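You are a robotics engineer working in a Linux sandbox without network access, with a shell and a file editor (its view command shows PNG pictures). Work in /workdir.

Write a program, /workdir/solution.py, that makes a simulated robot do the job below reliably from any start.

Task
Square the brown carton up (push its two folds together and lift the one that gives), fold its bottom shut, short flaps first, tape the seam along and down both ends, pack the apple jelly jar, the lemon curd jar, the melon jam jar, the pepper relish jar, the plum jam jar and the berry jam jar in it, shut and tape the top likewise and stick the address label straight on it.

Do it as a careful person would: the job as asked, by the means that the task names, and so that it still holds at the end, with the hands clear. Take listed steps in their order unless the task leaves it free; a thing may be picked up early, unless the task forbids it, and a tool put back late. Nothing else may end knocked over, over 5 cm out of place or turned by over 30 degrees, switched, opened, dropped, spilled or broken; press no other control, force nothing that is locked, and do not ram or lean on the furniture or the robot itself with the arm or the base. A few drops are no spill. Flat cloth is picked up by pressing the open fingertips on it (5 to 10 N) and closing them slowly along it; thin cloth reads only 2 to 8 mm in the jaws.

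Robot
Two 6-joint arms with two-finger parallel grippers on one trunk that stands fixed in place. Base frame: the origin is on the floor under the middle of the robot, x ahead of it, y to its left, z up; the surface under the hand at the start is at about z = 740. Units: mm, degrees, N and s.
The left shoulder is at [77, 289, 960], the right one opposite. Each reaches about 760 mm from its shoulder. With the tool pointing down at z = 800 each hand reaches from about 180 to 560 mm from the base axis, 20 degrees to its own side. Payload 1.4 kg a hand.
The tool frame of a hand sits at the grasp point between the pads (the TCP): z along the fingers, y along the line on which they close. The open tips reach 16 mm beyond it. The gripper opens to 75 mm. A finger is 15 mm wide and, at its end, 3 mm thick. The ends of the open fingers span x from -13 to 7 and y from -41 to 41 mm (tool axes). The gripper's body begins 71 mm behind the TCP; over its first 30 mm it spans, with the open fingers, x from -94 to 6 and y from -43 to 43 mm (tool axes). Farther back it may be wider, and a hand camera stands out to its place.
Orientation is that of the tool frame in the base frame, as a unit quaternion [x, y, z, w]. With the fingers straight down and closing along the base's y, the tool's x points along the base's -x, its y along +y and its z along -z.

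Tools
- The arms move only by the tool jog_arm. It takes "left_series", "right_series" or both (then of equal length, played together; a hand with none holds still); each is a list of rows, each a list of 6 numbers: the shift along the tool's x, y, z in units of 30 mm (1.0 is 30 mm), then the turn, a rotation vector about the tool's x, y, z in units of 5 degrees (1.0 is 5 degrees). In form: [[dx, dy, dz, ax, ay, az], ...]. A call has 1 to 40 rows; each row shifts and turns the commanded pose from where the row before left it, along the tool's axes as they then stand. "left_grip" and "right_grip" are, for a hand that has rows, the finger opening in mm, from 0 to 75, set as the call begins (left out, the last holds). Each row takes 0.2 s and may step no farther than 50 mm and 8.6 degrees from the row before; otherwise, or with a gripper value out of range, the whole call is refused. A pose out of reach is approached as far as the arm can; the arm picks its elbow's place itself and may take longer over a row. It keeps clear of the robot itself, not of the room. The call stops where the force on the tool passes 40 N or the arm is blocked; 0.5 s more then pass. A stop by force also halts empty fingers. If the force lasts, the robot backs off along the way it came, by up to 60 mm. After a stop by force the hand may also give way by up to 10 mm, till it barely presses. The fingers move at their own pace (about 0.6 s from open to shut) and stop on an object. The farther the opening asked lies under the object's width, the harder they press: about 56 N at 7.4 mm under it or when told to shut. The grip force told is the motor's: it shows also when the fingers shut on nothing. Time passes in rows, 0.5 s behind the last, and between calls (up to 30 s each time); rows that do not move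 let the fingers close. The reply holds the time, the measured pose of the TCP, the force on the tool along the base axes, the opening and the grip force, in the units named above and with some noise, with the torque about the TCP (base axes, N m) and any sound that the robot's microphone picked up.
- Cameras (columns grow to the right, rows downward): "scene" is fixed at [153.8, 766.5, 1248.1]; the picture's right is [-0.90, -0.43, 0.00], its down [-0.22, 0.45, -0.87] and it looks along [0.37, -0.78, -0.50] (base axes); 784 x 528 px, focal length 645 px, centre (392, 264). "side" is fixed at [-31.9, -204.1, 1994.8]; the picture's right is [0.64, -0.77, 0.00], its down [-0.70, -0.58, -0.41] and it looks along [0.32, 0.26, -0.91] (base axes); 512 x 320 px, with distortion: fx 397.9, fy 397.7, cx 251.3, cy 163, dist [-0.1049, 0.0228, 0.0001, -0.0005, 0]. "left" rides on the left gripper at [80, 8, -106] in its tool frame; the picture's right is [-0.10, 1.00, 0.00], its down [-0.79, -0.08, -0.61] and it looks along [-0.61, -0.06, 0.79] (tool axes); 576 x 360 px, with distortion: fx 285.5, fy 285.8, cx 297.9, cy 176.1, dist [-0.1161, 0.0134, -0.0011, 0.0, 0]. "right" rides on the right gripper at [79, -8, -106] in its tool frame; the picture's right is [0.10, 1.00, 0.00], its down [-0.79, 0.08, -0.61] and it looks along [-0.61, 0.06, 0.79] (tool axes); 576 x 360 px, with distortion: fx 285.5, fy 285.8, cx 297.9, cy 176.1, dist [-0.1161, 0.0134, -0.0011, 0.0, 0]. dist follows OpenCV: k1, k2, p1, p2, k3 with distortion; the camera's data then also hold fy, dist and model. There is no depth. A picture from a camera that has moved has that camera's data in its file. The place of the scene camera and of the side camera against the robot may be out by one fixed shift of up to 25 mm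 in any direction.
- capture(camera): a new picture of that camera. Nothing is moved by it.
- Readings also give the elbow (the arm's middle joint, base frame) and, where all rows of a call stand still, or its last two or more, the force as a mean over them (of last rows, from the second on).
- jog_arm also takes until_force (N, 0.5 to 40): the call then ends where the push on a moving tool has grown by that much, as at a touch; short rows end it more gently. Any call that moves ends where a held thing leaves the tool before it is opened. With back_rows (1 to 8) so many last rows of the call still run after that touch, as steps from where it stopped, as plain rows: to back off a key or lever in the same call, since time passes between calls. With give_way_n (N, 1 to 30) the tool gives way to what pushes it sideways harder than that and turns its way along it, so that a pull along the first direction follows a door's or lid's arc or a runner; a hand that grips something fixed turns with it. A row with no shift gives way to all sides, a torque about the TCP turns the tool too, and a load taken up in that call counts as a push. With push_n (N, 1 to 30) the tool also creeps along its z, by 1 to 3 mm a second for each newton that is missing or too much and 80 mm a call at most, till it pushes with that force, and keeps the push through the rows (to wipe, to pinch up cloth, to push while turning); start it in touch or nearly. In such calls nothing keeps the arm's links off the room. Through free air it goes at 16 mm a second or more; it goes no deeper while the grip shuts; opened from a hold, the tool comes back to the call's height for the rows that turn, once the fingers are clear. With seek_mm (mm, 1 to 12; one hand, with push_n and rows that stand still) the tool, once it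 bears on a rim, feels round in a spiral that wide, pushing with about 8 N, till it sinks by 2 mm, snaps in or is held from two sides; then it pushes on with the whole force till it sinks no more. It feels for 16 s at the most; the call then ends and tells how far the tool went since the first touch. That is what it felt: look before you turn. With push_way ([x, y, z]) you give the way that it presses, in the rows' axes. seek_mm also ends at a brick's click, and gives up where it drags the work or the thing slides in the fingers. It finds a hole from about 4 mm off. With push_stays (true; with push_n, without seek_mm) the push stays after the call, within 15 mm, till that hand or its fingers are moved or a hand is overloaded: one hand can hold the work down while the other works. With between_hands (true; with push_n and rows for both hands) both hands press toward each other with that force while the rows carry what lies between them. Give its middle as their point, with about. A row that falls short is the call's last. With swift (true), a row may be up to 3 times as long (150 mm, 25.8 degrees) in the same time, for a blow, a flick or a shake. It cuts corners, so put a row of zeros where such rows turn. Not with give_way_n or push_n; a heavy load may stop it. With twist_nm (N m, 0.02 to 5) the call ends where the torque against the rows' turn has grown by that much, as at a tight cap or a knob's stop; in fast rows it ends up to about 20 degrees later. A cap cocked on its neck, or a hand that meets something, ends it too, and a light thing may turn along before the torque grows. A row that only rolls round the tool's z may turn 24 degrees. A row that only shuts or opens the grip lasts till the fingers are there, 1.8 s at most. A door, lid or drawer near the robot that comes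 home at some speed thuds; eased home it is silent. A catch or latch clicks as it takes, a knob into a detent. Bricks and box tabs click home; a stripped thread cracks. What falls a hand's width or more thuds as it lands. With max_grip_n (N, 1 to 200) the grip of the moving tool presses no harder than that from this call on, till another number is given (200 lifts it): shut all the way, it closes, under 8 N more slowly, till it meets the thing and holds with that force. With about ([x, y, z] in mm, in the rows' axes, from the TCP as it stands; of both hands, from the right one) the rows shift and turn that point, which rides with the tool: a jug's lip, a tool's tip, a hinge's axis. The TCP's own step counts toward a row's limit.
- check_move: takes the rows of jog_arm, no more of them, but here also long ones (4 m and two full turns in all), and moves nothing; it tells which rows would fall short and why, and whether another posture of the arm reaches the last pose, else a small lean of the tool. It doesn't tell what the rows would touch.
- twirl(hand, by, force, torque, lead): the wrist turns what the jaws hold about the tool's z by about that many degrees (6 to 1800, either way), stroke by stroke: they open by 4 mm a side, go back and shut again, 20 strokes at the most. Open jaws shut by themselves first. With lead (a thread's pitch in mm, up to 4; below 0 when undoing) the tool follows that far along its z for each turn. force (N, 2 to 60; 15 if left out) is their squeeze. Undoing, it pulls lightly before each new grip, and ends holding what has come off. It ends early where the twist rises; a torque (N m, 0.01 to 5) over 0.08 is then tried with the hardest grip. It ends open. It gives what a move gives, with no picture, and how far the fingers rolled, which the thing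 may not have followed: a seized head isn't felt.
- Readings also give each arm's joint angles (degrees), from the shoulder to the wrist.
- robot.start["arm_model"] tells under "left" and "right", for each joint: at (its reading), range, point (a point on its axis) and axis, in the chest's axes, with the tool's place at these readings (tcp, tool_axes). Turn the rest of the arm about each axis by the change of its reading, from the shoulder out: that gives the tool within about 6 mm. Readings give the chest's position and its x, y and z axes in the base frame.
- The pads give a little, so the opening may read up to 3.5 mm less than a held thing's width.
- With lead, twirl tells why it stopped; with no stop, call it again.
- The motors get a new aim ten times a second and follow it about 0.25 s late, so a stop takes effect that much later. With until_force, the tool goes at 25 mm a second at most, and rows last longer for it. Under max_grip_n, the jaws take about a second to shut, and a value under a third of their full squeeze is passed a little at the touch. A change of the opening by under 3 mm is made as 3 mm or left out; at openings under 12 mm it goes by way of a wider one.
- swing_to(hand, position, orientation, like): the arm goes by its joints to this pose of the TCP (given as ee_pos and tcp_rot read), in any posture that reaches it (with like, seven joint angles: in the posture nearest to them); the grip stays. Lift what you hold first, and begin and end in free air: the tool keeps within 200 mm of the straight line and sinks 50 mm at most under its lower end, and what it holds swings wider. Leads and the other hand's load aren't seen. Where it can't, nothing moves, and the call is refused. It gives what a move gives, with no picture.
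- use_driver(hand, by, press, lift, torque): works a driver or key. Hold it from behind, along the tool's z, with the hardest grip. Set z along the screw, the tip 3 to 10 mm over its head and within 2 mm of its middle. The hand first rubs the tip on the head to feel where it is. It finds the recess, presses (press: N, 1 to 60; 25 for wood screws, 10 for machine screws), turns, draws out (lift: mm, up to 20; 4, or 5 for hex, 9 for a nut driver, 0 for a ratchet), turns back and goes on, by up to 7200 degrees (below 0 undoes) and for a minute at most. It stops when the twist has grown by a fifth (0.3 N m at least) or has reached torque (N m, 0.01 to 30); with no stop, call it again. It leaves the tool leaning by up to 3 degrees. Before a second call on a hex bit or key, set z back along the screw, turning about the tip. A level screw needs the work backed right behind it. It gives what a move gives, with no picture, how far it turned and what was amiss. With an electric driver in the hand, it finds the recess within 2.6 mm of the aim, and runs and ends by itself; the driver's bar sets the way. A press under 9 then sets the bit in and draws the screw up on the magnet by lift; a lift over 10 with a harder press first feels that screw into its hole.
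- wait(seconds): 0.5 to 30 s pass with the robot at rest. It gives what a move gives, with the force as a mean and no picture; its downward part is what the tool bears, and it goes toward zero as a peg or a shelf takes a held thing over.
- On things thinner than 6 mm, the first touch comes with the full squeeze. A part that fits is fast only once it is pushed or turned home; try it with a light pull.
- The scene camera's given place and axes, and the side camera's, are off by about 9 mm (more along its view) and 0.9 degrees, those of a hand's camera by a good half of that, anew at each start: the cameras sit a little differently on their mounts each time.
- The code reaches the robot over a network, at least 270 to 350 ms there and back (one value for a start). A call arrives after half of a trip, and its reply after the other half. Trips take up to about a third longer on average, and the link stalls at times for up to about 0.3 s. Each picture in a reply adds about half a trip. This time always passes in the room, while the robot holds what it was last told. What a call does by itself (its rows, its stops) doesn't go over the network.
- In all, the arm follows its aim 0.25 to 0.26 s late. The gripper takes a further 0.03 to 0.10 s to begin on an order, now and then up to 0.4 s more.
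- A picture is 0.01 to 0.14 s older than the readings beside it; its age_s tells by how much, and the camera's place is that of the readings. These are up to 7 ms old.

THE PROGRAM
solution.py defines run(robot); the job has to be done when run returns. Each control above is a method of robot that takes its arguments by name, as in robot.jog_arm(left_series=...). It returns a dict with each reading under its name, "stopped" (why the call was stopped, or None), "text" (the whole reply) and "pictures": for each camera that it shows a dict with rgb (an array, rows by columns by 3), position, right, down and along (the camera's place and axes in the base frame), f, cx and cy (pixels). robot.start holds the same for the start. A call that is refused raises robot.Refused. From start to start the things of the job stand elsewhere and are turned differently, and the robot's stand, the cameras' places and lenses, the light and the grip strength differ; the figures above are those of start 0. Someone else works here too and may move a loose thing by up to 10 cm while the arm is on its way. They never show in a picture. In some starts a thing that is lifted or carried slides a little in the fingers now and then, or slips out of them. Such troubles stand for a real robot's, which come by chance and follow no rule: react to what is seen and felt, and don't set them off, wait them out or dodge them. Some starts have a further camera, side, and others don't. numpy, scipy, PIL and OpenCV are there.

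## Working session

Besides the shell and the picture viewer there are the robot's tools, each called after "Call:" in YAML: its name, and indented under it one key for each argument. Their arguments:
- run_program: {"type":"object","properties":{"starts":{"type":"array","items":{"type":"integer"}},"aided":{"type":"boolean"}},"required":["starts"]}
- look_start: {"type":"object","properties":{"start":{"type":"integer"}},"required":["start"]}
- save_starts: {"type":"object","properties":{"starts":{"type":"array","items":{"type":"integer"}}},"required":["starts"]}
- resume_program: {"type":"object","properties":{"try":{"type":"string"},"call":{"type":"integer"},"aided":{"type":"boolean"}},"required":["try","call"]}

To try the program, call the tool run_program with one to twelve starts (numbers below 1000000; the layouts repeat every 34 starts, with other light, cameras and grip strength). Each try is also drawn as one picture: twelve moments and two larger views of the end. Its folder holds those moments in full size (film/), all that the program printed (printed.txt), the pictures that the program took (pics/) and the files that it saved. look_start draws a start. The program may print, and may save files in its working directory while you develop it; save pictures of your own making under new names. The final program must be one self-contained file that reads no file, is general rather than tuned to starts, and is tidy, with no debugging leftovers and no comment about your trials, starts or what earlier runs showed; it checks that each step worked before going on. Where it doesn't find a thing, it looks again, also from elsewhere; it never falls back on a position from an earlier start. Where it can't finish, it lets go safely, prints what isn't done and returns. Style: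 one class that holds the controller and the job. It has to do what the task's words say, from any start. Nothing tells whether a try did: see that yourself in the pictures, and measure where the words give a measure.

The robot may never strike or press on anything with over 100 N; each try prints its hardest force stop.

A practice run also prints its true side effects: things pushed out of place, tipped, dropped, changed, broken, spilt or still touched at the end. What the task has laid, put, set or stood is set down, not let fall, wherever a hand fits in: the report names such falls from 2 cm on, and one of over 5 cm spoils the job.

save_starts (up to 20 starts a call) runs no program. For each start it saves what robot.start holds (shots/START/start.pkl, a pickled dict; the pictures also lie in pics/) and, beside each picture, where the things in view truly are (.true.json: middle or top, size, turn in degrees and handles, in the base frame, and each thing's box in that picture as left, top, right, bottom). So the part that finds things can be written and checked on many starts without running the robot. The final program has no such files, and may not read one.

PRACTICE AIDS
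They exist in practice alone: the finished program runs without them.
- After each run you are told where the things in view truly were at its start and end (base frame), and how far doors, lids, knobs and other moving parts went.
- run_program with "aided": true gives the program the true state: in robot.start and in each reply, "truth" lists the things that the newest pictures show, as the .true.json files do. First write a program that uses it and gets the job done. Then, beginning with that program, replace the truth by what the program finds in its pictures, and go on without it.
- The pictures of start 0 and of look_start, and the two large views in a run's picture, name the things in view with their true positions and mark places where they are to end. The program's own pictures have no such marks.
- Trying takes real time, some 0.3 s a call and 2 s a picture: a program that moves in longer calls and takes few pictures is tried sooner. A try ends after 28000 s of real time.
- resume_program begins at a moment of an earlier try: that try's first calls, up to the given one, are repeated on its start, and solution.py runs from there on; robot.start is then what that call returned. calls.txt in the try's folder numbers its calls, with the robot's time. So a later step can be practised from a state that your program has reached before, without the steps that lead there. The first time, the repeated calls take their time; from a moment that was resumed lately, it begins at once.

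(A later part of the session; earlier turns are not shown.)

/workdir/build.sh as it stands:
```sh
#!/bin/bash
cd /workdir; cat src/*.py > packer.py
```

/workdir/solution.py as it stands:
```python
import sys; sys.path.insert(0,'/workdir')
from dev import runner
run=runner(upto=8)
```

```bash
cd /workdir && ls && wc -l src/* && cat tools/go.sh
```

```text
__pycache__
build.sh
dev.py
exp
exp1.py
lib.py
old
packer.py
pics
runs
shots
solution.py
src
start0
tmp
tools
vis.py
   184 src/10_geometry.py
    28 src/20_model.py
   101 src/30_shapes.py
   124 src/33_things.py
   249 src/36_vision.py
    23 src/38_kinds.py
   228 src/39_poses.py
   252 src/40_motion.py
   240 src/50_seeing.py
    58 src/55_watching.py
   146 src/60_jars.py
    64 src/62_placing.py
   104 src/65_opening.py
   192 src/70_shutting.py
    83 src/75_turning.py
    62 src/80_job.py
  2138 total
#!/bin/bash
# go.sh 'runner arguments'
cd /workdir; ./build.sh; python -c "import packer" || exit 1
printf "import sys; sys.path.insert(0,'/workdir')\nfrom dev import runner\nrun=runner($1)\n" > solution.py
```

```bash
cd /workdir && tools/go.sh "verbose=1,limit=3900" && cat solution.py && cat dev.py
```

```text
import sys; sys.path.insert(0,'/workdir')
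from dev import runner
run=runner(verbose=1,limit=3900)
"""Development harness: logs, compares with the truth (aided runs), saves states and views."""
import os; os.environ.setdefault("OMP_NUM_THREADS","1"); os.environ.setdefault("OPENBLAS_NUM_THREADS","1")
import sys,glob,pickle,os,time,traceback; sys.path.insert(0,'/workdir')
from packer import *
import packer; cv2.setNumThreads(1)
np.set_printoptions(precision=1,suppress=True,linewidth=220)
LOG=None; T0=time.time()
def log(*a):
    global LOG
    if LOG is None: LOG=open('log.txt','w')
    print(*[round(float(x),2) if isinstance(x,(float,np.floating)) else x for x in a],file=LOG,flush=True)
def parts(th,fl):
    e,n,a=np.eye(3); s=cos(th)*e+sin(th)*n; si=sin(th)*e-cos(th)*n
    W={'front':(105*e,n,89,51.5),'back':(105*e+150*s,-n,89,51.5),'left':(75*s,si,85,47.5),'right':(210*e+75*s,-si,85,47.5)}
    o={}
    for k,(c,inn,far,h) in W.items():
        o['brown carton'+('' if k=='front' else f' {k} wall')]=c
        for end,sg in(('bottom',1),('top',-1)):
            nm=f'brown carton {k} {end} flap'; f=fl.get(nm,0); o[nm]=c+sg*a*(h+(far-h)*cos(f))+inn*(far-h)*sin(f)
    return o
def tube(F):
    """centre, frame (e,n,a), corner from fresh truth"""
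    th=[t['now'] if 'back' not in k else 180-t['now'] for k,t in F.items() if k.endswith(' wall')]
    if not th: return None
    th=np.mean(th); P=parts(th,{k:t['now'] for k,t in F.items() if 'flap' in k}); ks=[k for k in P if k in F]
    if len(ks)<3: return None
    A=np.array([P[k] for k in ks]); B=np.array([F[k]['centre'] for k in ks],float)
    R=Rotation.align_vectors(B-B.mean(0),A-A.mean(0))[0].as_matrix(); o=B.mean(0)-R@A.mean(0)
    return o+R@vec(105+75*cos(th),75*sin(th),0),R,th
def true_places(T):
    P={k:vec(*T[k+' jar']['centre'][:2],0) for k in JAR_HUES if k+' jar' in T}
    if 'red tape gun' in T: P['gun']=vec(*T['red tape gun']['centre'][:2],T['red tape gun']['yaw'])
    if 'address label' in T: P['label']=vec(*T['address label']['centre'][:2],wrap(T['address label']['yaw']+90))
    if 'brown carton' in T:
        c=T['brown carton']; P['flat']=np.r_[np.array(c['centre'][:2])+rz(c['yaw'])[:2,0]*75,wrap(c['yaw']+90)]
    return P
class Counter:
    def __init__(s,robot): s.r=robot; s.n=0; s.T={}; s.F={}; s.moved=True; s.clock=0
    def __getattr__(s,k):
        f=getattr(s.r,k)
        if k in('start','Refused'): return f
        def g(*a,**kw):
            s.n+=1; r=f(*a,**kw); s.clock=r.get('clock',s.clock)
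            if k!='capture': s.moved=True
            else:
                if s.moved: s.F={}
                s.moved=False
                for t in r.get('truth') or []: s.T[t['name']]=s.F[t['name']]=t
            ex=[l for l in r['text'].split('\n') if l and not l.startswith(('clock','left_','right_','chest','left joints','right joints','stops so far','stopped in'))] if k!='capture' else []
            if ex or r.get('stopped'): log('   !!',s.n,(r.get('stopped') or '')[:120],ex)
            return r
        return g
class Stop(Exception): pass
class Dev(Packer):
    verbose=False; upto=None; strict=False; gauge=NONE; index=0
    def __init__(s,robot,state=None,**options):
        robot=Counter(robot)
        if robot.start['clock']>5:
            def off(f):
                d=pickle.load(open(f,'rb')); r=d['reading']
                return abs(d.get('clock',r['clock'])-robot.start['clock'])+sum(np.abs(np.subtract(r[h+'_ee_pos'],robot.start[h+'_ee_pos'])).sum() for h in HANDS)
            n=os.getcwd().split('_start')[1]
            f=min([f for f in glob.glob(f'/workdir/runs/*_start{n}/*.state') if int(f.split('/')[3][:3])>82],key=off); log('resumed',f,off(f)); state=f[14:-6]
        if state:
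            s.__dict__.update(pickle.load(open('/workdir/runs/'+state+'.state','rb'))); robot.n=s.calls; robot.T=s.T; s.robot=robot
        else: super().__init__(robot)
        s.options=options; s.seen=[]
    def note(s,*w):
        log('  ',s.robot.n,*w)
        if w[0]=='TROUBLE':
            log('     at',[f'{f.name}:{f.lineno}' for f in traceback.extract_tb(w[2].__traceback__) if f.filename.endswith('packer.py')][1:])
            s.tell('trouble')
            if s.options.get('strict'): raise Stop()
    def ours(s,p):
        "a true place in the program's frame"
        return rz(s.gauge[2])@(vec(*p[:2],0)-(450,0,0))+(450+s.gauge[0],s.gauge[1],0)+Z*p[2]
    def true_carton(s):
        t=tube(s.robot.F)
        if not t: return None
        c,R,th=t; return s.ours(c),rz(s.gauge[2])@R,th,{''.join(w[0] for w in k[13:].split())[:2]:round(t['now'],1) for k,t in sorted(s.robot.F.items()) if 'flap' in k}
    def tell(s,tag,capture=True):
        if capture: s.robot.capture(camera='scene')
        t=s.true_carton()
        if t:
            c,R,th,fl=t; tilt=np.degrees(np.arccos(min(1,np.abs(R[2]).max())))
            log('   T',tag,c,f'yaw {atan(R[0,0],-R[1,0]):.1f} tilt {tilt:.0f} corner {th:.1f}',*[f'{k}={v}' for k,v in fl.items()])
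        if s.packed and t:
            J={k[:3]:R.T@(s.ours(vec(*s.robot.F[k+' jar']['centre']))-c) for k in s.packed if k+' jar' in s.robot.F}
            if J: log('   J',*[f'{k}{np.round(v*(1,-1,-1) if R[2,2]<0 else v)}' for k,v in J.items()])
    def survey(s):
        super().survey(); P=true_places(s.robot.T); ks=[k for k in P if k in s.places]
        def res(g): s.gauge=g; return np.concatenate([(s.ours(P[k])-s.places[k])[:2] for k in ks])
        if ks:
            s.gauge=least_squares(res,NONE,loss='soft_l1').x
            log('gauge',s.gauge,*[f'{k[:3]}{s.off(k,P[k])}' for k in ks])
        log({k:v for k,v in s.places.items() if k not in JAR_HUES})
    def off(s,k,p):
        d=s.places[k]-s.ours(p); return np.r_[d[:2],0 if k in JAR_HUES else wrap(d[2]-s.gauge[2])]
    def look(s,*c):
        v=super().look(*c); s.seen=(s.seen+v)[-6:]; return v
    def locate(s,name,views,reach):
        before=s.places[name]; ok=super().locate(name,views,reach); P=true_places(s.robot.F)
        log('  ',s.robot.n,'locate',name,reach,ok,s.places[name],'moved',s.places[name]-before,'err',s.off(name,P[name]) if name in P else None)
        return ok
    def find(s,name,views,*a,**k):
        ok=super().find(name,views,*a,**k); return ok
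    def track(s,hand,*others):
        s.seen=[]; guess=(s.carton,*others)
        try: super().track(hand,*others)
        finally:
            c=s.carton; log('   E',s.robot.n,'track',c.centre,f'yaw {heading(c):.1f} corner {c.corner:.0f}',c.upper); s.tell('track',False)
            pickle.dump(dict(views=[v._replace(tones={}) for v in s.seen],guess=guess,result=c,truth=s.true_carton()),open(f'track{s.robot.n:03d}.pkl','wb'))
        s.save(f'{s.index}_{s.robot.n}')
    def feel(s,ways,tries=2):
        d=super().feel(ways,tries); log('  ',s.robot.n,'feel',{h:round(float(x),1) for h,x in d.items()}); return d
    def take(s,hand,name,*a,**k):
        try: super().take(hand,name,*a,**k)
        finally: log('  ',s.robot.n,'take',hand,name,s.opening(hand),'miss',s.miss(hand))
    def play(s,aims,*a,**k):
        if time.time()-T0>s.options.get('limit',4500): log('TIME LIMIT'); raise Stop()
        super().play(aims,*a,**k)
        if s.options.get('verbose') and s.robot.n>=s.options.get('since',0):
            where=[f'{f.name}:{f.lineno}' for f in traceback.extract_stack()[::-1] if f.filename.endswith('packer.py') and f.name not in('move','go','play','feel','settle','travel','rest','grip')][:1]
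            log('      ',s.robot.n,*where,*[f'{h[0]} {s.point(h,s.way[h].at)} miss {s.miss(h)} op {s.opening(h)}' for h in aims])
            if s.options['verbose']>1 and any(s.way[h].force.any() or s.holding for h in aims): s.tell('')
    def go(s,hand,*ways,**k):
        if s.options.get('split') and len(ways)>1 and (s.holding or any(w.force.any() for w in ways)):
            for w in ways[:-1]: super().go(hand,w,**{**k,'exact':False})
            ways=ways[-1:]
        super().go(hand,*ways,**k)
    def move(s,paths,**k):
        n=max(map(len,paths.values()))
        if s.options.get('split')==2 and len(paths)>1 and n>1 and any(w.force.any() for p in paths.values() for w in p):
            for i in range(n):
                super().move({h:[p[min(i,len(p)-1)]] for h,p in paths.items()},**k)
                if s.options.get('hands'): [s.robot.capture(camera=h) for h in HANDS]
        else: super().move(paths,**k)
    def mark(s,name):
        s.reading=s.robot.wait(seconds=0.5); s.save(name); log('MARK',name,'call',s.calls,'t',s.reading['clock'])
    def save(s,name):
        s.calls=s.robot.n; s.T=s.robot.T; s.reading={k:v for k,v in s.reading.items() if k not in('pictures','truth')}; s.clock=s.robot.clock
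        pickle.dump({k:v for k,v in s.__dict__.items() if k not in('robot','seen','options')},open(name+'.state','wb'))
    def seek(s,*a):
        super().seek(*a); s.save(f'{s.index}_{s.robot.n}')
    def steps(s):
        def wrapped(k,text,step):
            def f():
                if k>=s.options.get('upto',99): raise Stop()
                log('==',k,text); t=time.process_time(); step(); s.tell('end'); s.index=k+1; log('   cpu',time.process_time()-t,'wall',round(time.time()-T0)); s.mark(str(k+1))
            return text,f
        return [wrapped(k,*st) for k,st in enumerate(super().steps())][s.index:]
def runner(state=None,cls=None,**options):
    def run(robot):
        try: (cls or Dev)(robot,state,**options).work()
        except Stop: pass
        except Exception: log(traceback.format_exc()); print('CRASH')
    return run
```

Call:
run_program:
  starts: [1,2,4,5,7,10,12,17,18,20,21,26]
  aided: true

```text
start 1: the program ran to its end; ended at 1988 s after 745 calls; force stops 0; side effects: parcel back top is still touched; parcel gun is still touched; picture: runs/119_start1/film.png
truly, at the start (base frame, mm): brown carton middle [318.0, 240.0, 742.0], turned -76.0 degrees; apple jelly jar middle [271.0, -78.0, 761.0], turned 135.0 degrees; brown carton inside top [275.0, 229.0, 818.0], turned -76.0 degrees; lemon curd jar middle [234.0, -165.0, 761.0], turned 95.0 degrees; melon jam jar middle [406.0, -80.0, 761.0], turned -168.0 degrees; pepper relish jar middle [310.0, -166.0, 761.0], turned -105.0 degrees; plum jam jar middle [559.0, 16.0, 761.0], turned 46.0 degrees; berry jam jar middle [439.0, -164.0, 761.0], turned 150.0 degrees; address label middle [557.0, -164.0, 815.0], turned -83.0 degrees; brown carton back wall middle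 [354.0, 95.0, 751.0], turned to 178.0 degrees (shut 90.0, open 0.0); brown carton back bottom flap middle [268.0, 73.0, 751.0], turned to 0.0 degrees (shut 90.0, open 0.0); brown carton right wall middle [362.0, 65.0, 744.0], turned to 2.0 degrees (shut 90.0, open 0.0); brown carton right bottom flap middle [279.0, 45.0, 744.0], turned to -0.0 degrees (shut 90.0, open 0.0); brown carton back top flap middle [441.0, 116.0, 751.0], turned to 0.0 degrees (shut 90.0, open 0.0); brown carton front bottom flap middle [232.0, 218.0, 742.0], turned to 0.0 degrees (shut 90.0, open 0.0); brown carton left wall middle [311.0, 269.0, 748.0], turned to 2.0 degrees (shut 90.0, open 0.0)
truly, at the end (base frame, mm): brown carton middle [481.0, -19.0, 792.0], turned -93.0 degrees; apple jelly jar middle [371.0, -86.0, 769.0], turned -144.0 degrees; brown carton inside top [405.0, -14.0, 748.0], turned -93.0 degrees; lemon curd jar middle [371.0, 55.0, 769.0], turned 103.0 degrees; melon jam jar middle [378.0, -13.0, 765.0], turned -45.0 degrees; pepper relish jar middle [441.0, 56.0, 769.0], turned 7.0 degrees; plum jam jar middle [453.0, -13.0, 765.0], turned -102.0 degrees; address label middle [557.0, -164.0, 815.0], turned -83.0 degrees; brown carton back top flap middle [366.0, -18.0, 843.0], turned to 90.2 degrees (shut 90.0, open 0.0); brown carton right top flap middle [399.0, -86.0, 839.0], turned to 89.9 degrees (shut 90.0, open 0.0); brown carton back wall middle [328.0, -16.0, 792.0], turned to 92.6 degrees (shut 90.0, open 0.0); red tape gun middle [437.0, 409.0, 773.0], turned -28.0 degrees; brown carton right wall middle [398.0, -124.0, 792.0], turned to 87.4 degrees (shut 90.0, open 0.0); brown carton front top flap middle [443.0, -16.0, 843.0], turned to 90.0 degrees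 (shut 90.0, open 0.0); brown carton back bottom flap middle [366.0, -18.0, 742.0], turned to 90.0 degrees (shut 90.0, open 0.0); brown carton left top flap middle [410.0, 51.0, 839.0], turned to 89.9 degrees (shut 90.0, open 0.0)
truly, parts that move: brown carton back wall turns from 90 (shut) to 0 (open) degrees: 178 at the start, 78.4 to 178 on the way, 92.6 at the end; brown carton back bottom flap turns from 90 (shut) to 0 (open) degrees: 0 at the start, -14.3 to 90.3 on the way, 90 at the end; brown carton right wall turns from 90 (shut) to 0 (open) degrees: 2 at the start, 2 to 89.5 on the way, 87.4 at the end; brown carton right bottom flap turns from 90 (shut) to 0 (open) degrees: -0 at the start, -0 to 127.2 on the way, 89.7 at the end; brown carton back top flap turns from 90 (shut) to 0 (open) degrees: 0 at the start, -0.5 to 90.3 on the way, 90.2 at the end; brown carton front bottom flap turns from 90 (shut) to 0 (open) degrees: 0 at the start, -0.4 to 90.3 on the way, 90 at the end; brown carton left wall turns from 90 (shut) to 0 (open) degrees: 2 at the start, 2 to 101.6 on the way, 87.4 at the end; brown carton left top flap turns from 90 (shut) to 0 (open) degrees: 0 at the start, -2.2 to 129 on the way, 89.9 at the end
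Stopped: the left hand is held up. Not done: tape the top; put the tape gun back; make room for the label; stick the label on; draw the hands back.

start 2: the program ran to its end; ended at 2377 s after 896 calls; force stops 1, the hardest at 40 N; side effects: none; picture: runs/119_start2/film.png
truly, at the start (base frame, mm): brown carton middle [463.0, 284.0, 742.0], turned -61.0 degrees; apple jelly jar middle [290.0, -42.0, 761.0], turned -61.0 degrees; brown carton inside top [424.0, 263.0, 818.0], turned -61.0 degrees; lemon curd jar middle [301.0, -149.0, 761.0], turned 42.0 degrees; melon jam jar middle [472.0, -33.0, 761.0], turned -143.0 degrees; pepper relish jar middle [400.0, -125.0, 761.0], turned -93.0 degrees; plum jam jar middle [585.0, 1.0, 761.0], turned -170.0 degrees; berry jam jar middle [480.0, -126.0, 761.0], turned 70.0 degrees; address label middle [600.0, -117.0, 815.0], turned -86.0 degrees; brown carton left bottom flap middle [374.0, 270.0, 748.0], turned to 0.0 degrees (shut 90.0, open 0.0); brown carton front bottom flap middle [386.0, 241.0, 742.0], turned to 0.0 degrees (shut 90.0, open 0.0); brown carton back bottom flap middle [458.0, 110.0, 751.0], turned to 0.0 degrees (shut 90.0, open 0.0); brown carton right bottom flap middle [476.0, 85.0, 744.0], turned to -0.0 degrees (shut 90.0, open 0.0); brown carton left wall middle [449.0, 310.0, 748.0], turned to 2.0 degrees (shut 90.0, open 0.0); brown carton back wall middle [536.0, 153.0, 751.0], turned to 178.0 degrees (shut 90.0, open 0.0); brown carton left top flap middle [523.0, 351.0, 748.0], turned to 0.0 degrees (shut 90.0, open 0.0)
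truly, at the end (base frame, mm): brown carton middle [496.0, 105.0, 792.0], turned -92.0 degrees; apple jelly jar middle [453.0, 176.0, 769.0], turned 6.0 degrees; lemon curd jar middle [383.0, 175.0, 769.0], turned 96.0 degrees; melon jam jar middle [385.0, 113.0, 767.0], turned 41.0 degrees; pepper relish jar middle [388.0, 28.0, 769.0], turned -101.0 degrees; plum jam jar middle [456.0, 109.0, 765.0], turned -94.0 degrees; berry jam jar middle [466.0, 34.0, 769.0], turned 158.0 degrees; address label middle [447.0, 105.0, 845.0], turned 0.0 degrees; brown carton left top flap middle [422.0, 173.0, 839.0], turned to 89.7 degrees (shut 90.0, open 0.0); brown carton left wall middle [422.0, 211.0, 792.0], turned to 87.4 degrees (shut 90.0, open 0.0); brown carton back top flap middle [380.0, 102.0, 843.0], turned to 90.0 degrees (shut 90.0, open 0.0); brown carton front top flap middle [457.0, 106.0, 843.0], turned to 89.9 degrees (shut 90.0, open 0.0); brown carton back wall middle [342.0, 103.0, 792.0], turned to 92.6 degrees (shut 90.0, open 0.0); brown carton left bottom flap middle [422.0, 173.0, 745.0], turned to 89.7 degrees (shut 90.0, open 0.0); red tape gun middle [514.0, 489.0, 769.0], turned 2.0 degrees; brown carton right top flap middle [415.0, 36.0, 839.0], turned to 89.7 degrees (shut 90.0, open 0.0)
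truly, parts that move: brown carton left bottom flap turns from 90 (shut) to 0 (open) degrees: 0 at the start, 0 to 137.2 on the way, 89.7 at the end; brown carton front bottom flap turns from 90 (shut) to 0 (open) degrees: 0 at the start, -1.1 to 90.3 on the way, 90 at the end; brown carton back bottom flap turns from 90 (shut) to 0 (open) degrees: 0 at the start, -14.8 to 90.2 on the way, 90 at the end; brown carton right bottom flap turns from 90 (shut) to 0 (open) degrees: -0 at the start, -0 to 124 on the way, 89.7 at the end; brown carton left wall turns from 90 (shut) to 0 (open) degrees: 2 at the start, 2 to 102.8 on the way, 87.4 at the end; brown carton back wall turns from 90 (shut) to 0 (open) degrees: 178 at the start, 77.2 to 178 on the way, 92.6 at the end; brown carton left top flap turns from 90 (shut) to 0 (open) degrees: 0 at the start, -2.2 to 128.5 on the way, 89.7 at the end; brown carton front top flap turns from 90 (shut) to 0 (open) degrees: 0 at the start, -0.9 to 90.2 on the way, 89.9 at the end

start 4: the program ran to its end; ended at 2671 s after 999 calls; force stops 0; side effects: none; picture: runs/119_start4/film.png
truly, at the start (base frame, mm): brown carton middle [490.0, 201.0, 742.0], turned 23.0 degrees; apple jelly jar middle [350.0, -17.0, 761.0], turned -98.0 degrees; brown carton inside top [508.0, 160.0, 818.0], turned 23.0 degrees; lemon curd jar middle [350.0, -185.0, 761.0], turned 5.0 degrees; melon jam jar middle [446.0, -189.0, 761.0], turned -134.0 degrees; pepper relish jar middle [484.0, -24.0, 761.0], turned 65.0 degrees; plum jam jar middle [645.0, 47.0, 761.0], turned -66.0 degrees; berry jam jar middle [406.0, -108.0, 761.0], turned -96.0 degrees; address label middle [606.0, -119.0, 815.0], turned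 -89.0 degrees; brown carton left wall middle [463.0, 189.0, 748.0], turned to 2.0 degrees (shut 90.0, open 0.0); brown carton left bottom flap middle [495.0, 111.0, 748.0], turned to 0.0 degrees (shut 90.0, open 0.0); brown carton left top flap middle [430.0, 267.0, 748.0], turned to 0.0 degrees (shut 90.0, open 0.0); brown carton front bottom flap middle [525.0, 119.0, 742.0], turned to 0.0 degrees (shut 90.0, open 0.0); brown carton front top flap middle [456.0, 283.0, 742.0], turned to 0.0 degrees (shut 90.0, open 0.0); label feeder middle [632.0, -119.0, 777.0], turned -89.0 degrees
truly, at the end (base frame, mm): brown carton middle [521.0, 102.0, 792.0], turned -91.0 degrees; apple jelly jar middle [489.0, 34.0, 769.0], turned -71.0 degrees; brown carton inside top [444.0, 103.0, 748.0], turned -91.0 degrees; melon jam jar middle [411.0, 21.0, 773.0], turned 95.0 degrees; pepper relish jar middle [414.0, 102.0, 765.0], turned 142.0 degrees; plum jam jar middle [489.0, 107.0, 765.0], turned -26.0 degrees; berry jam jar middle [476.0, 178.0, 769.0], turned 30.0 degrees; address label middle [614.0, -116.0, 815.0], turned -90.0 degrees; brown carton left top flap middle [447.0, 168.0, 839.0], turned to 90.0 degrees (shut 90.0, open 0.0); brown carton right wall middle [443.0, -7.0, 792.0], turned to 87.4 degrees (shut 90.0, open 0.0); brown carton left wall middle [445.0, 207.0, 792.0], turned to 87.4 degrees (shut 90.0, open 0.0); brown carton right top flap middle [442.0, 31.0, 839.0], turned to 90.0 degrees (shut 90.0, open 0.0); brown carton back top flap middle [406.0, 97.0, 843.0], turned to 90.3 degrees (shut 90.0, open 0.0); brown carton front top flap middle [483.0, 103.0, 843.0], turned to 89.9 degrees (shut 90.0, open 0.0); red tape gun middle [489.0,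 447.0, 769.0], turned 7.0 degrees; label feeder middle [633.0, -119.0, 777.0], turned -89.0 degrees
truly, parts that move: brown carton left wall turns from 90 (shut) to 0 (open) degrees: 2 at the start, 2 to 100.1 on the way, 87.4 at the end; brown carton left bottom flap turns from 90 (shut) to 0 (open) degrees: 0 at the start, 0 to 136.4 on the way, 89.7 at the end; brown carton left top flap turns from 90 (shut) to 0 (open) degrees: 0 at the start, -2.1 to 130 on the way, 90 at the end; brown carton front bottom flap turns from 90 (shut) to 0 (open) degrees: 0 at the start, -0.8 to 90.3 on the way, 90 at the end; brown carton front top flap turns from 90 (shut) to 0 (open) degrees: 0 at the start, -2.5 to 90.3 on the way, 89.9 at the end; brown carton back top flap turns from 90 (shut) to 0 (open) degrees: 0 at the start, -1.1 to 90.4 on the way, 90.3 at the end; brown carton back wall turns from 90 (shut) to 0 (open) degrees: 178 at the start, 79.9 to 178 on the way, 92.6 at the end; brown carton right top flap turns from 90 (shut) to 0 (open) degrees: -0 at the start, -0.2 to 129 on the way, 90 at the end
Stopped: the right hand missed the address label. Not done: stick the label on; draw the hands back.

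start 5: the program ran to its end; ended at 1379 s after 537 calls; force stops 0; side effects: none; picture: runs/119_start5/film.png
truly, at the start (base frame, mm): brown carton middle [534.0, 266.0, 742.0], turned -99.0 degrees; apple jelly jar middle [388.0, -75.0, 761.0], turned -36.0 degrees; brown carton inside top [490.0, 273.0, 818.0], turned -99.0 degrees; lemon curd jar middle [426.0, -164.0, 761.0], turned 91.0 degrees; melon jam jar middle [480.0, -14.0, 761.0], turned -79.0 degrees; pepper relish jar middle [534.0, -122.0, 761.0], turned 102.0 degrees; plum jam jar middle [736.0, 111.0, 761.0], turned 127.0 degrees; berry jam jar middle [576.0, -31.0, 761.0], turned 14.0 degrees; address label middle [662.0, -61.0, 815.0], turned -93.0 degrees; brown carton back bottom flap middle [422.0, 132.0, 751.0], turned to 0.0 degrees (shut 90.0, open 0.0); brown carton front bottom flap middle [447.0, 280.0, 742.0], turned to 0.0 degrees (shut 90.0, open 0.0); brown carton right bottom flap middle [421.0, 102.0, 744.0], turned to -0.0 degrees (shut 90.0, open 0.0); brown carton left bottom flap middle [456.0, 309.0, 748.0], turned to 0.0 degrees (shut 90.0, open 0.0); brown carton back wall middle [510.0, 118.0, 751.0], turned to 178.0 degrees (shut 90.0, open 0.0); brown carton right wall middle [505.0, 88.0, 744.0], turned to 2.0 degrees (shut 90.0, open 0.0); brown carton left wall middle [539.0, 296.0, 748.0], turned to 2.0 degrees (shut 90.0, open 0.0)
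truly, at the end (base frame, mm): brown carton middle [376.0, -68.0, 866.0], turned -81.0 degrees; apple jelly jar middle [476.0, -496.0, 761.0], turned -46.0 degrees; brown carton inside top [452.0, -55.0, 911.0], turned -81.0 degrees; lemon curd jar middle [392.0, -664.0, 761.0], turned 100.0 degrees; melon jam jar middle [471.0, -414.0, 761.0], turned 101.0 degrees; pepper relish jar middle [393.0, -582.0, 761.0], turned -30.0 degrees; plum jam jar middle [392.0, -408.0, 761.0], turned 116.0 degrees; berry jam jar middle [394.0, -497.0, 761.0], turned -36.0 degrees; address label middle [662.0, -61.0, 815.0], turned -93.0 degrees; brown carton right wall middle [470.0, -164.0, 866.0], turned to 87.4 degrees (shut 90.0, open 0.0); brown carton right bottom flap middle [465.0, -126.0, 914.0], turned to 88.8 degrees (shut 90.0, open 0.0); brown carton front bottom flap middle [406.0, -63.0, 940.0], turned to 53.2 degrees (shut 90.0, open 0.0); brown carton right top flap middle [469.0, -163.0, 782.0], turned to 0.8 degrees (shut 90.0, open 0.0); red tape gun middle [519.0, 474.0, 769.0], turned -42.0 degrees; brown carton left wall middle [435.0, 47.0, 866.0], turned to 87.4 degrees (shut 90.0, open 0.0); brown carton back bottom flap middle [504.0, -53.0, 946.0], turned to 41.8 degrees (shut 90.0, open 0.0)
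truly, parts that move: brown carton back bottom flap turns from 90 (shut) to 0 (open) degrees: 0 at the start, -8.2 to 83.6 on the way, 41.8 at the end; brown carton front bottom flap turns from 90 (shut) to 0 (open) degrees: 0 at the start, -1.8 to 90.3 on the way, 53.2 at the end; brown carton right bottom flap turns from 90 (shut) to 0 (open) degrees: -0 at the start, -0 to 125.2 on the way, 88.8 at the end; brown carton left bottom flap turns from 90 (shut) to 0 (open) degrees: 0 at the start, 0 to 133.6 on the way, 89.4 at the end; brown carton back wall turns from 90 (shut) to 0 (open) degrees: 178 at the start, 79.7 to 178 on the way, 92.6 at the end; brown carton right wall turns from 90 (shut) to 0 (open) degrees: 2 at the start, 2 to 100.3 on the way, 87.4 at the end; brown carton left wall turns from 90 (shut) to 0 (open) degrees: 2 at the start, 2 to 100.3 on the way, 87.4 at the end; brown carton left top flap turns from 90 (shut) to 0 (open) degrees: 0 at the start, -0.7 to 0 on the way, -0.6 at the end
Stopped: the carton does not go to its place. Not done: tape the bottom; tip the carton over; set the carton upright; pack the jars; fold the top's right flap; fold the top's left flap; fold the top's long flaps; tack the top; tape the top; put the tape gun back; make room for the label; stick the label on; draw the hands back.

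start 7: the program ran to its end; ended at 696 s after 260 calls; force stops 0; side effects: none; picture: runs/119_start7/film.png
truly, at the start (base frame, mm): brown carton middle [443.0, 218.0, 742.0], turned -95.0 degrees; apple jelly jar middle [247.0, -56.0, 761.0], turned -99.0 degrees; brown carton inside top [399.0, 222.0, 818.0], turned -95.0 degrees; lemon curd jar middle [338.0, -125.0, 761.0], turned -82.0 degrees; melon jam jar middle [439.0, -119.0, 761.0], turned -149.0 degrees; pepper relish jar middle [446.0, -210.0, 761.0], turned -124.0 degrees; plum jam jar middle [584.0, 26.0, 761.0], turned 46.0 degrees; berry jam jar middle [247.0, -158.0, 761.0], turned 27.0 degrees; address label middle [582.0, -158.0, 815.0], turned -79.0 degrees; brown carton back bottom flap middle [341.0, 77.0, 751.0], turned to 0.0 degrees (shut 90.0, open 0.0); brown carton right bottom flap middle [342.0, 47.0, 744.0], turned to -0.0 degrees (shut 90.0, open 0.0); brown carton back wall middle [430.0, 69.0, 751.0], turned to 178.0 degrees (shut 90.0, open 0.0); brown carton right wall middle [427.0, 39.0, 744.0], turned to 2.0 degrees (shut 90.0, open 0.0); brown carton front bottom flap middle [355.0, 226.0, 742.0], turned to 0.0 degrees (shut 90.0, open 0.0); brown carton left bottom flap middle [362.0, 256.0, 748.0], turned to 0.0 degrees (shut 90.0, open 0.0); brown carton left wall middle [446.0, 248.0, 748.0], turned to 2.0 degrees (shut 90.0, open 0.0)
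truly, at the end (base frame, mm): brown carton middle [415.0, 38.0, 742.0], turned -40.0 degrees; apple jelly jar middle [359.0, -498.0, 761.0], turned 131.0 degrees; brown carton inside top [386.0, 4.0, 818.0], turned -40.0 degrees; lemon curd jar middle [277.0, -580.0, 761.0], turned -142.0 degrees; melon jam jar middle [280.0, -492.0, 761.0], turned -99.0 degrees; pepper relish jar middle [363.0, -414.0, 761.0], turned 86.0 degrees; plum jam jar middle [280.0, -404.0, 761.0], turned 85.0 degrees; berry jam jar middle [449.0, -416.0, 761.0], turned -133.0 degrees; address label middle [582.0, -158.0, 815.0], turned -79.0 degrees; brown carton back bottom flap middle [442.0, -102.0, 847.0], turned to -0.9 degrees (shut 90.0, open 0.0); red tape gun middle [378.0, 438.0, 769.0], turned 2.0 degrees; brown carton right bottom flap middle [484.0, -131.0, 792.0], turned to 0.0 degrees (shut 90.0, open 0.0); brown carton left top flap middle [431.0, 136.0, 796.0], turned to -1.0 degrees (shut 90.0, open 0.0); brown carton left wall middle [376.0, 71.0, 795.0], turned to 42.1 degrees (shut 90.0, open 0.0); brown carton back wall middle [500.0, -34.0, 846.0], turned to 137.9 degrees (shut 90.0, open 0.0); brown carton left bottom flap middle [321.0, 6.0, 795.0], turned to 0.1 degrees (shut 90.0, open 0.0)
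truly, parts that move: brown carton back bottom flap turns from 90 (shut) to 0 (open) degrees: 0 at the start, -10 to 0 on the way, -0.9 at the end; brown carton right bottom flap turns from 90 (shut) to 0 (open) degrees: -0 at the start, -0 to 0.1 on the way, 0 at the end; brown carton back wall turns from 90 (shut) to 0 (open) degrees: 178 at the start, 78.3 to 178 on the way, 137.9 at the end; brown carton right wall turns from 90 (shut) to 0 (open) degrees: 2 at the start, 2 to 45.7 on the way, 42.1 at the end; brown carton front bottom flap turns from 90 (shut) to 0 (open) degrees: 0 at the start, 0 to 1.2 on the way, 1.2 at the end; brown carton left bottom flap turns from 90 (shut) to 0 (open) degrees: 0 at the start, 0 to 0.1 on the way, 0.1 at the end; brown carton left wall turns from 90 (shut) to 0 (open) degrees: 2 at the start, 2 to 101.7 on the way, 42.1 at the end; brown carton left top flap turns from 90 (shut) to 0 (open) degrees: 0 at the start, -1 to 0 on the way, -1 at the end
Stopped: the right hand cannot reach its place. Not done: stand the carton up; lay the tape gun ready; fold the bottom's right flap; fold the bottom's left flap; fold the bottom's long flaps; tack the bottom; tape the bottom; tip the carton over; set the carton upright; pack the jars; fold the top's right flap; fold the top's left flap; fold the top's long flaps; tack the top; tape the top; put the tape gun back; make room for the label; stick the label on; draw the hands back.

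start 10: the program ran to its end; ended at 2154 s after 799 calls; force stops 0; side effects: none; picture: runs/119_start10/film.png
truly, at the start (base frame, mm): apple jelly jar middle [314.0, -122.0, 761.0], turned -96.0 degrees; brown carton inside top [409.0, 196.0, 818.0], turned -120.0 degrees; lemon curd jar middle [290.0, -282.0, 761.0], turned 146.0 degrees; melon jam jar middle [411.0, -156.0, 761.0], turned -77.0 degrees; pepper relish jar middle [381.0, -281.0, 761.0], turned 91.0 degrees; plum jam jar middle [500.0, -153.0, 761.0], turned -119.0 degrees; berry jam jar middle [497.0, -276.0, 761.0], turned 35.0 degrees; address label middle [600.0, -181.0, 815.0], turned -77.0 degrees; brown carton back bottom flap middle [295.0, 89.0, 751.0], turned to 0.0 degrees (shut 90.0, open 0.0); brown carton right bottom flap middle [284.0, 61.0, 744.0], turned to -0.0 degrees (shut 90.0, open 0.0); brown carton back wall middle [372.0, 44.0, 751.0], turned to 178.0 degrees (shut 90.0, open 0.0); brown carton right wall middle [357.0, 18.0, 744.0], turned to 2.0 degrees (shut 90.0, open 0.0); brown carton front bottom flap middle [371.0, 218.0, 742.0], turned to 0.0 degrees (shut 90.0, open 0.0); brown carton back top flap middle [449.0, -1.0, 751.0], turned to 0.0 degrees (shut 90.0, open 0.0); brown carton right top flap middle [430.0, -25.0, 744.0], turned to -0.0 degrees (shut 90.0, open 0.0); brown carton left bottom flap middle [390.0, 242.0, 748.0], turned to 0.0 degrees (shut 90.0, open 0.0)
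truly, at the end (base frame, mm): brown carton middle [489.0, 33.0, 792.0], turned -91.0 degrees; apple jelly jar middle [442.0, 99.0, 769.0], turned -110.0 degrees; brown carton inside top [412.0, 35.0, 748.0], turned -91.0 degrees; lemon curd jar middle [371.0, 91.0, 769.0], turned -99.0 degrees; melon jam jar middle [458.0, -36.0, 769.0], turned 55.0 degrees; pepper relish jar middle [380.0, -33.0, 769.0], turned 179.0 degrees; plum jam jar middle [454.0, 38.0, 765.0], turned 103.0 degrees; berry jam jar middle [382.0, 35.0, 765.0], turned 58.0 degrees; address label middle [443.0, 32.0, 845.0], turned -2.0 degrees; red tape gun middle [483.0, 382.0, 769.0], turned 6.0 degrees; brown carton left wall middle [415.0, 138.0, 792.0], turned to 87.4 degrees (shut 90.0, open 0.0); brown carton left top flap middle [415.0, 100.0, 839.0], turned to 89.8 degrees (shut 90.0, open 0.0); brown carton right wall middle [409.0, -76.0, 792.0], turned to 87.4 degrees (shut 90.0, open 0.0); brown carton back top flap middle [373.0, 29.0, 843.0], turned to 89.9 degrees (shut 90.0, open 0.0); brown carton right top flap middle [409.0, -37.0, 839.0], turned to 89.8 degrees (shut 90.0, open 0.0); brown carton left bottom flap middle [415.0, 100.0, 745.0], turned to 89.7 degrees (shut 90.0, open 0.0)
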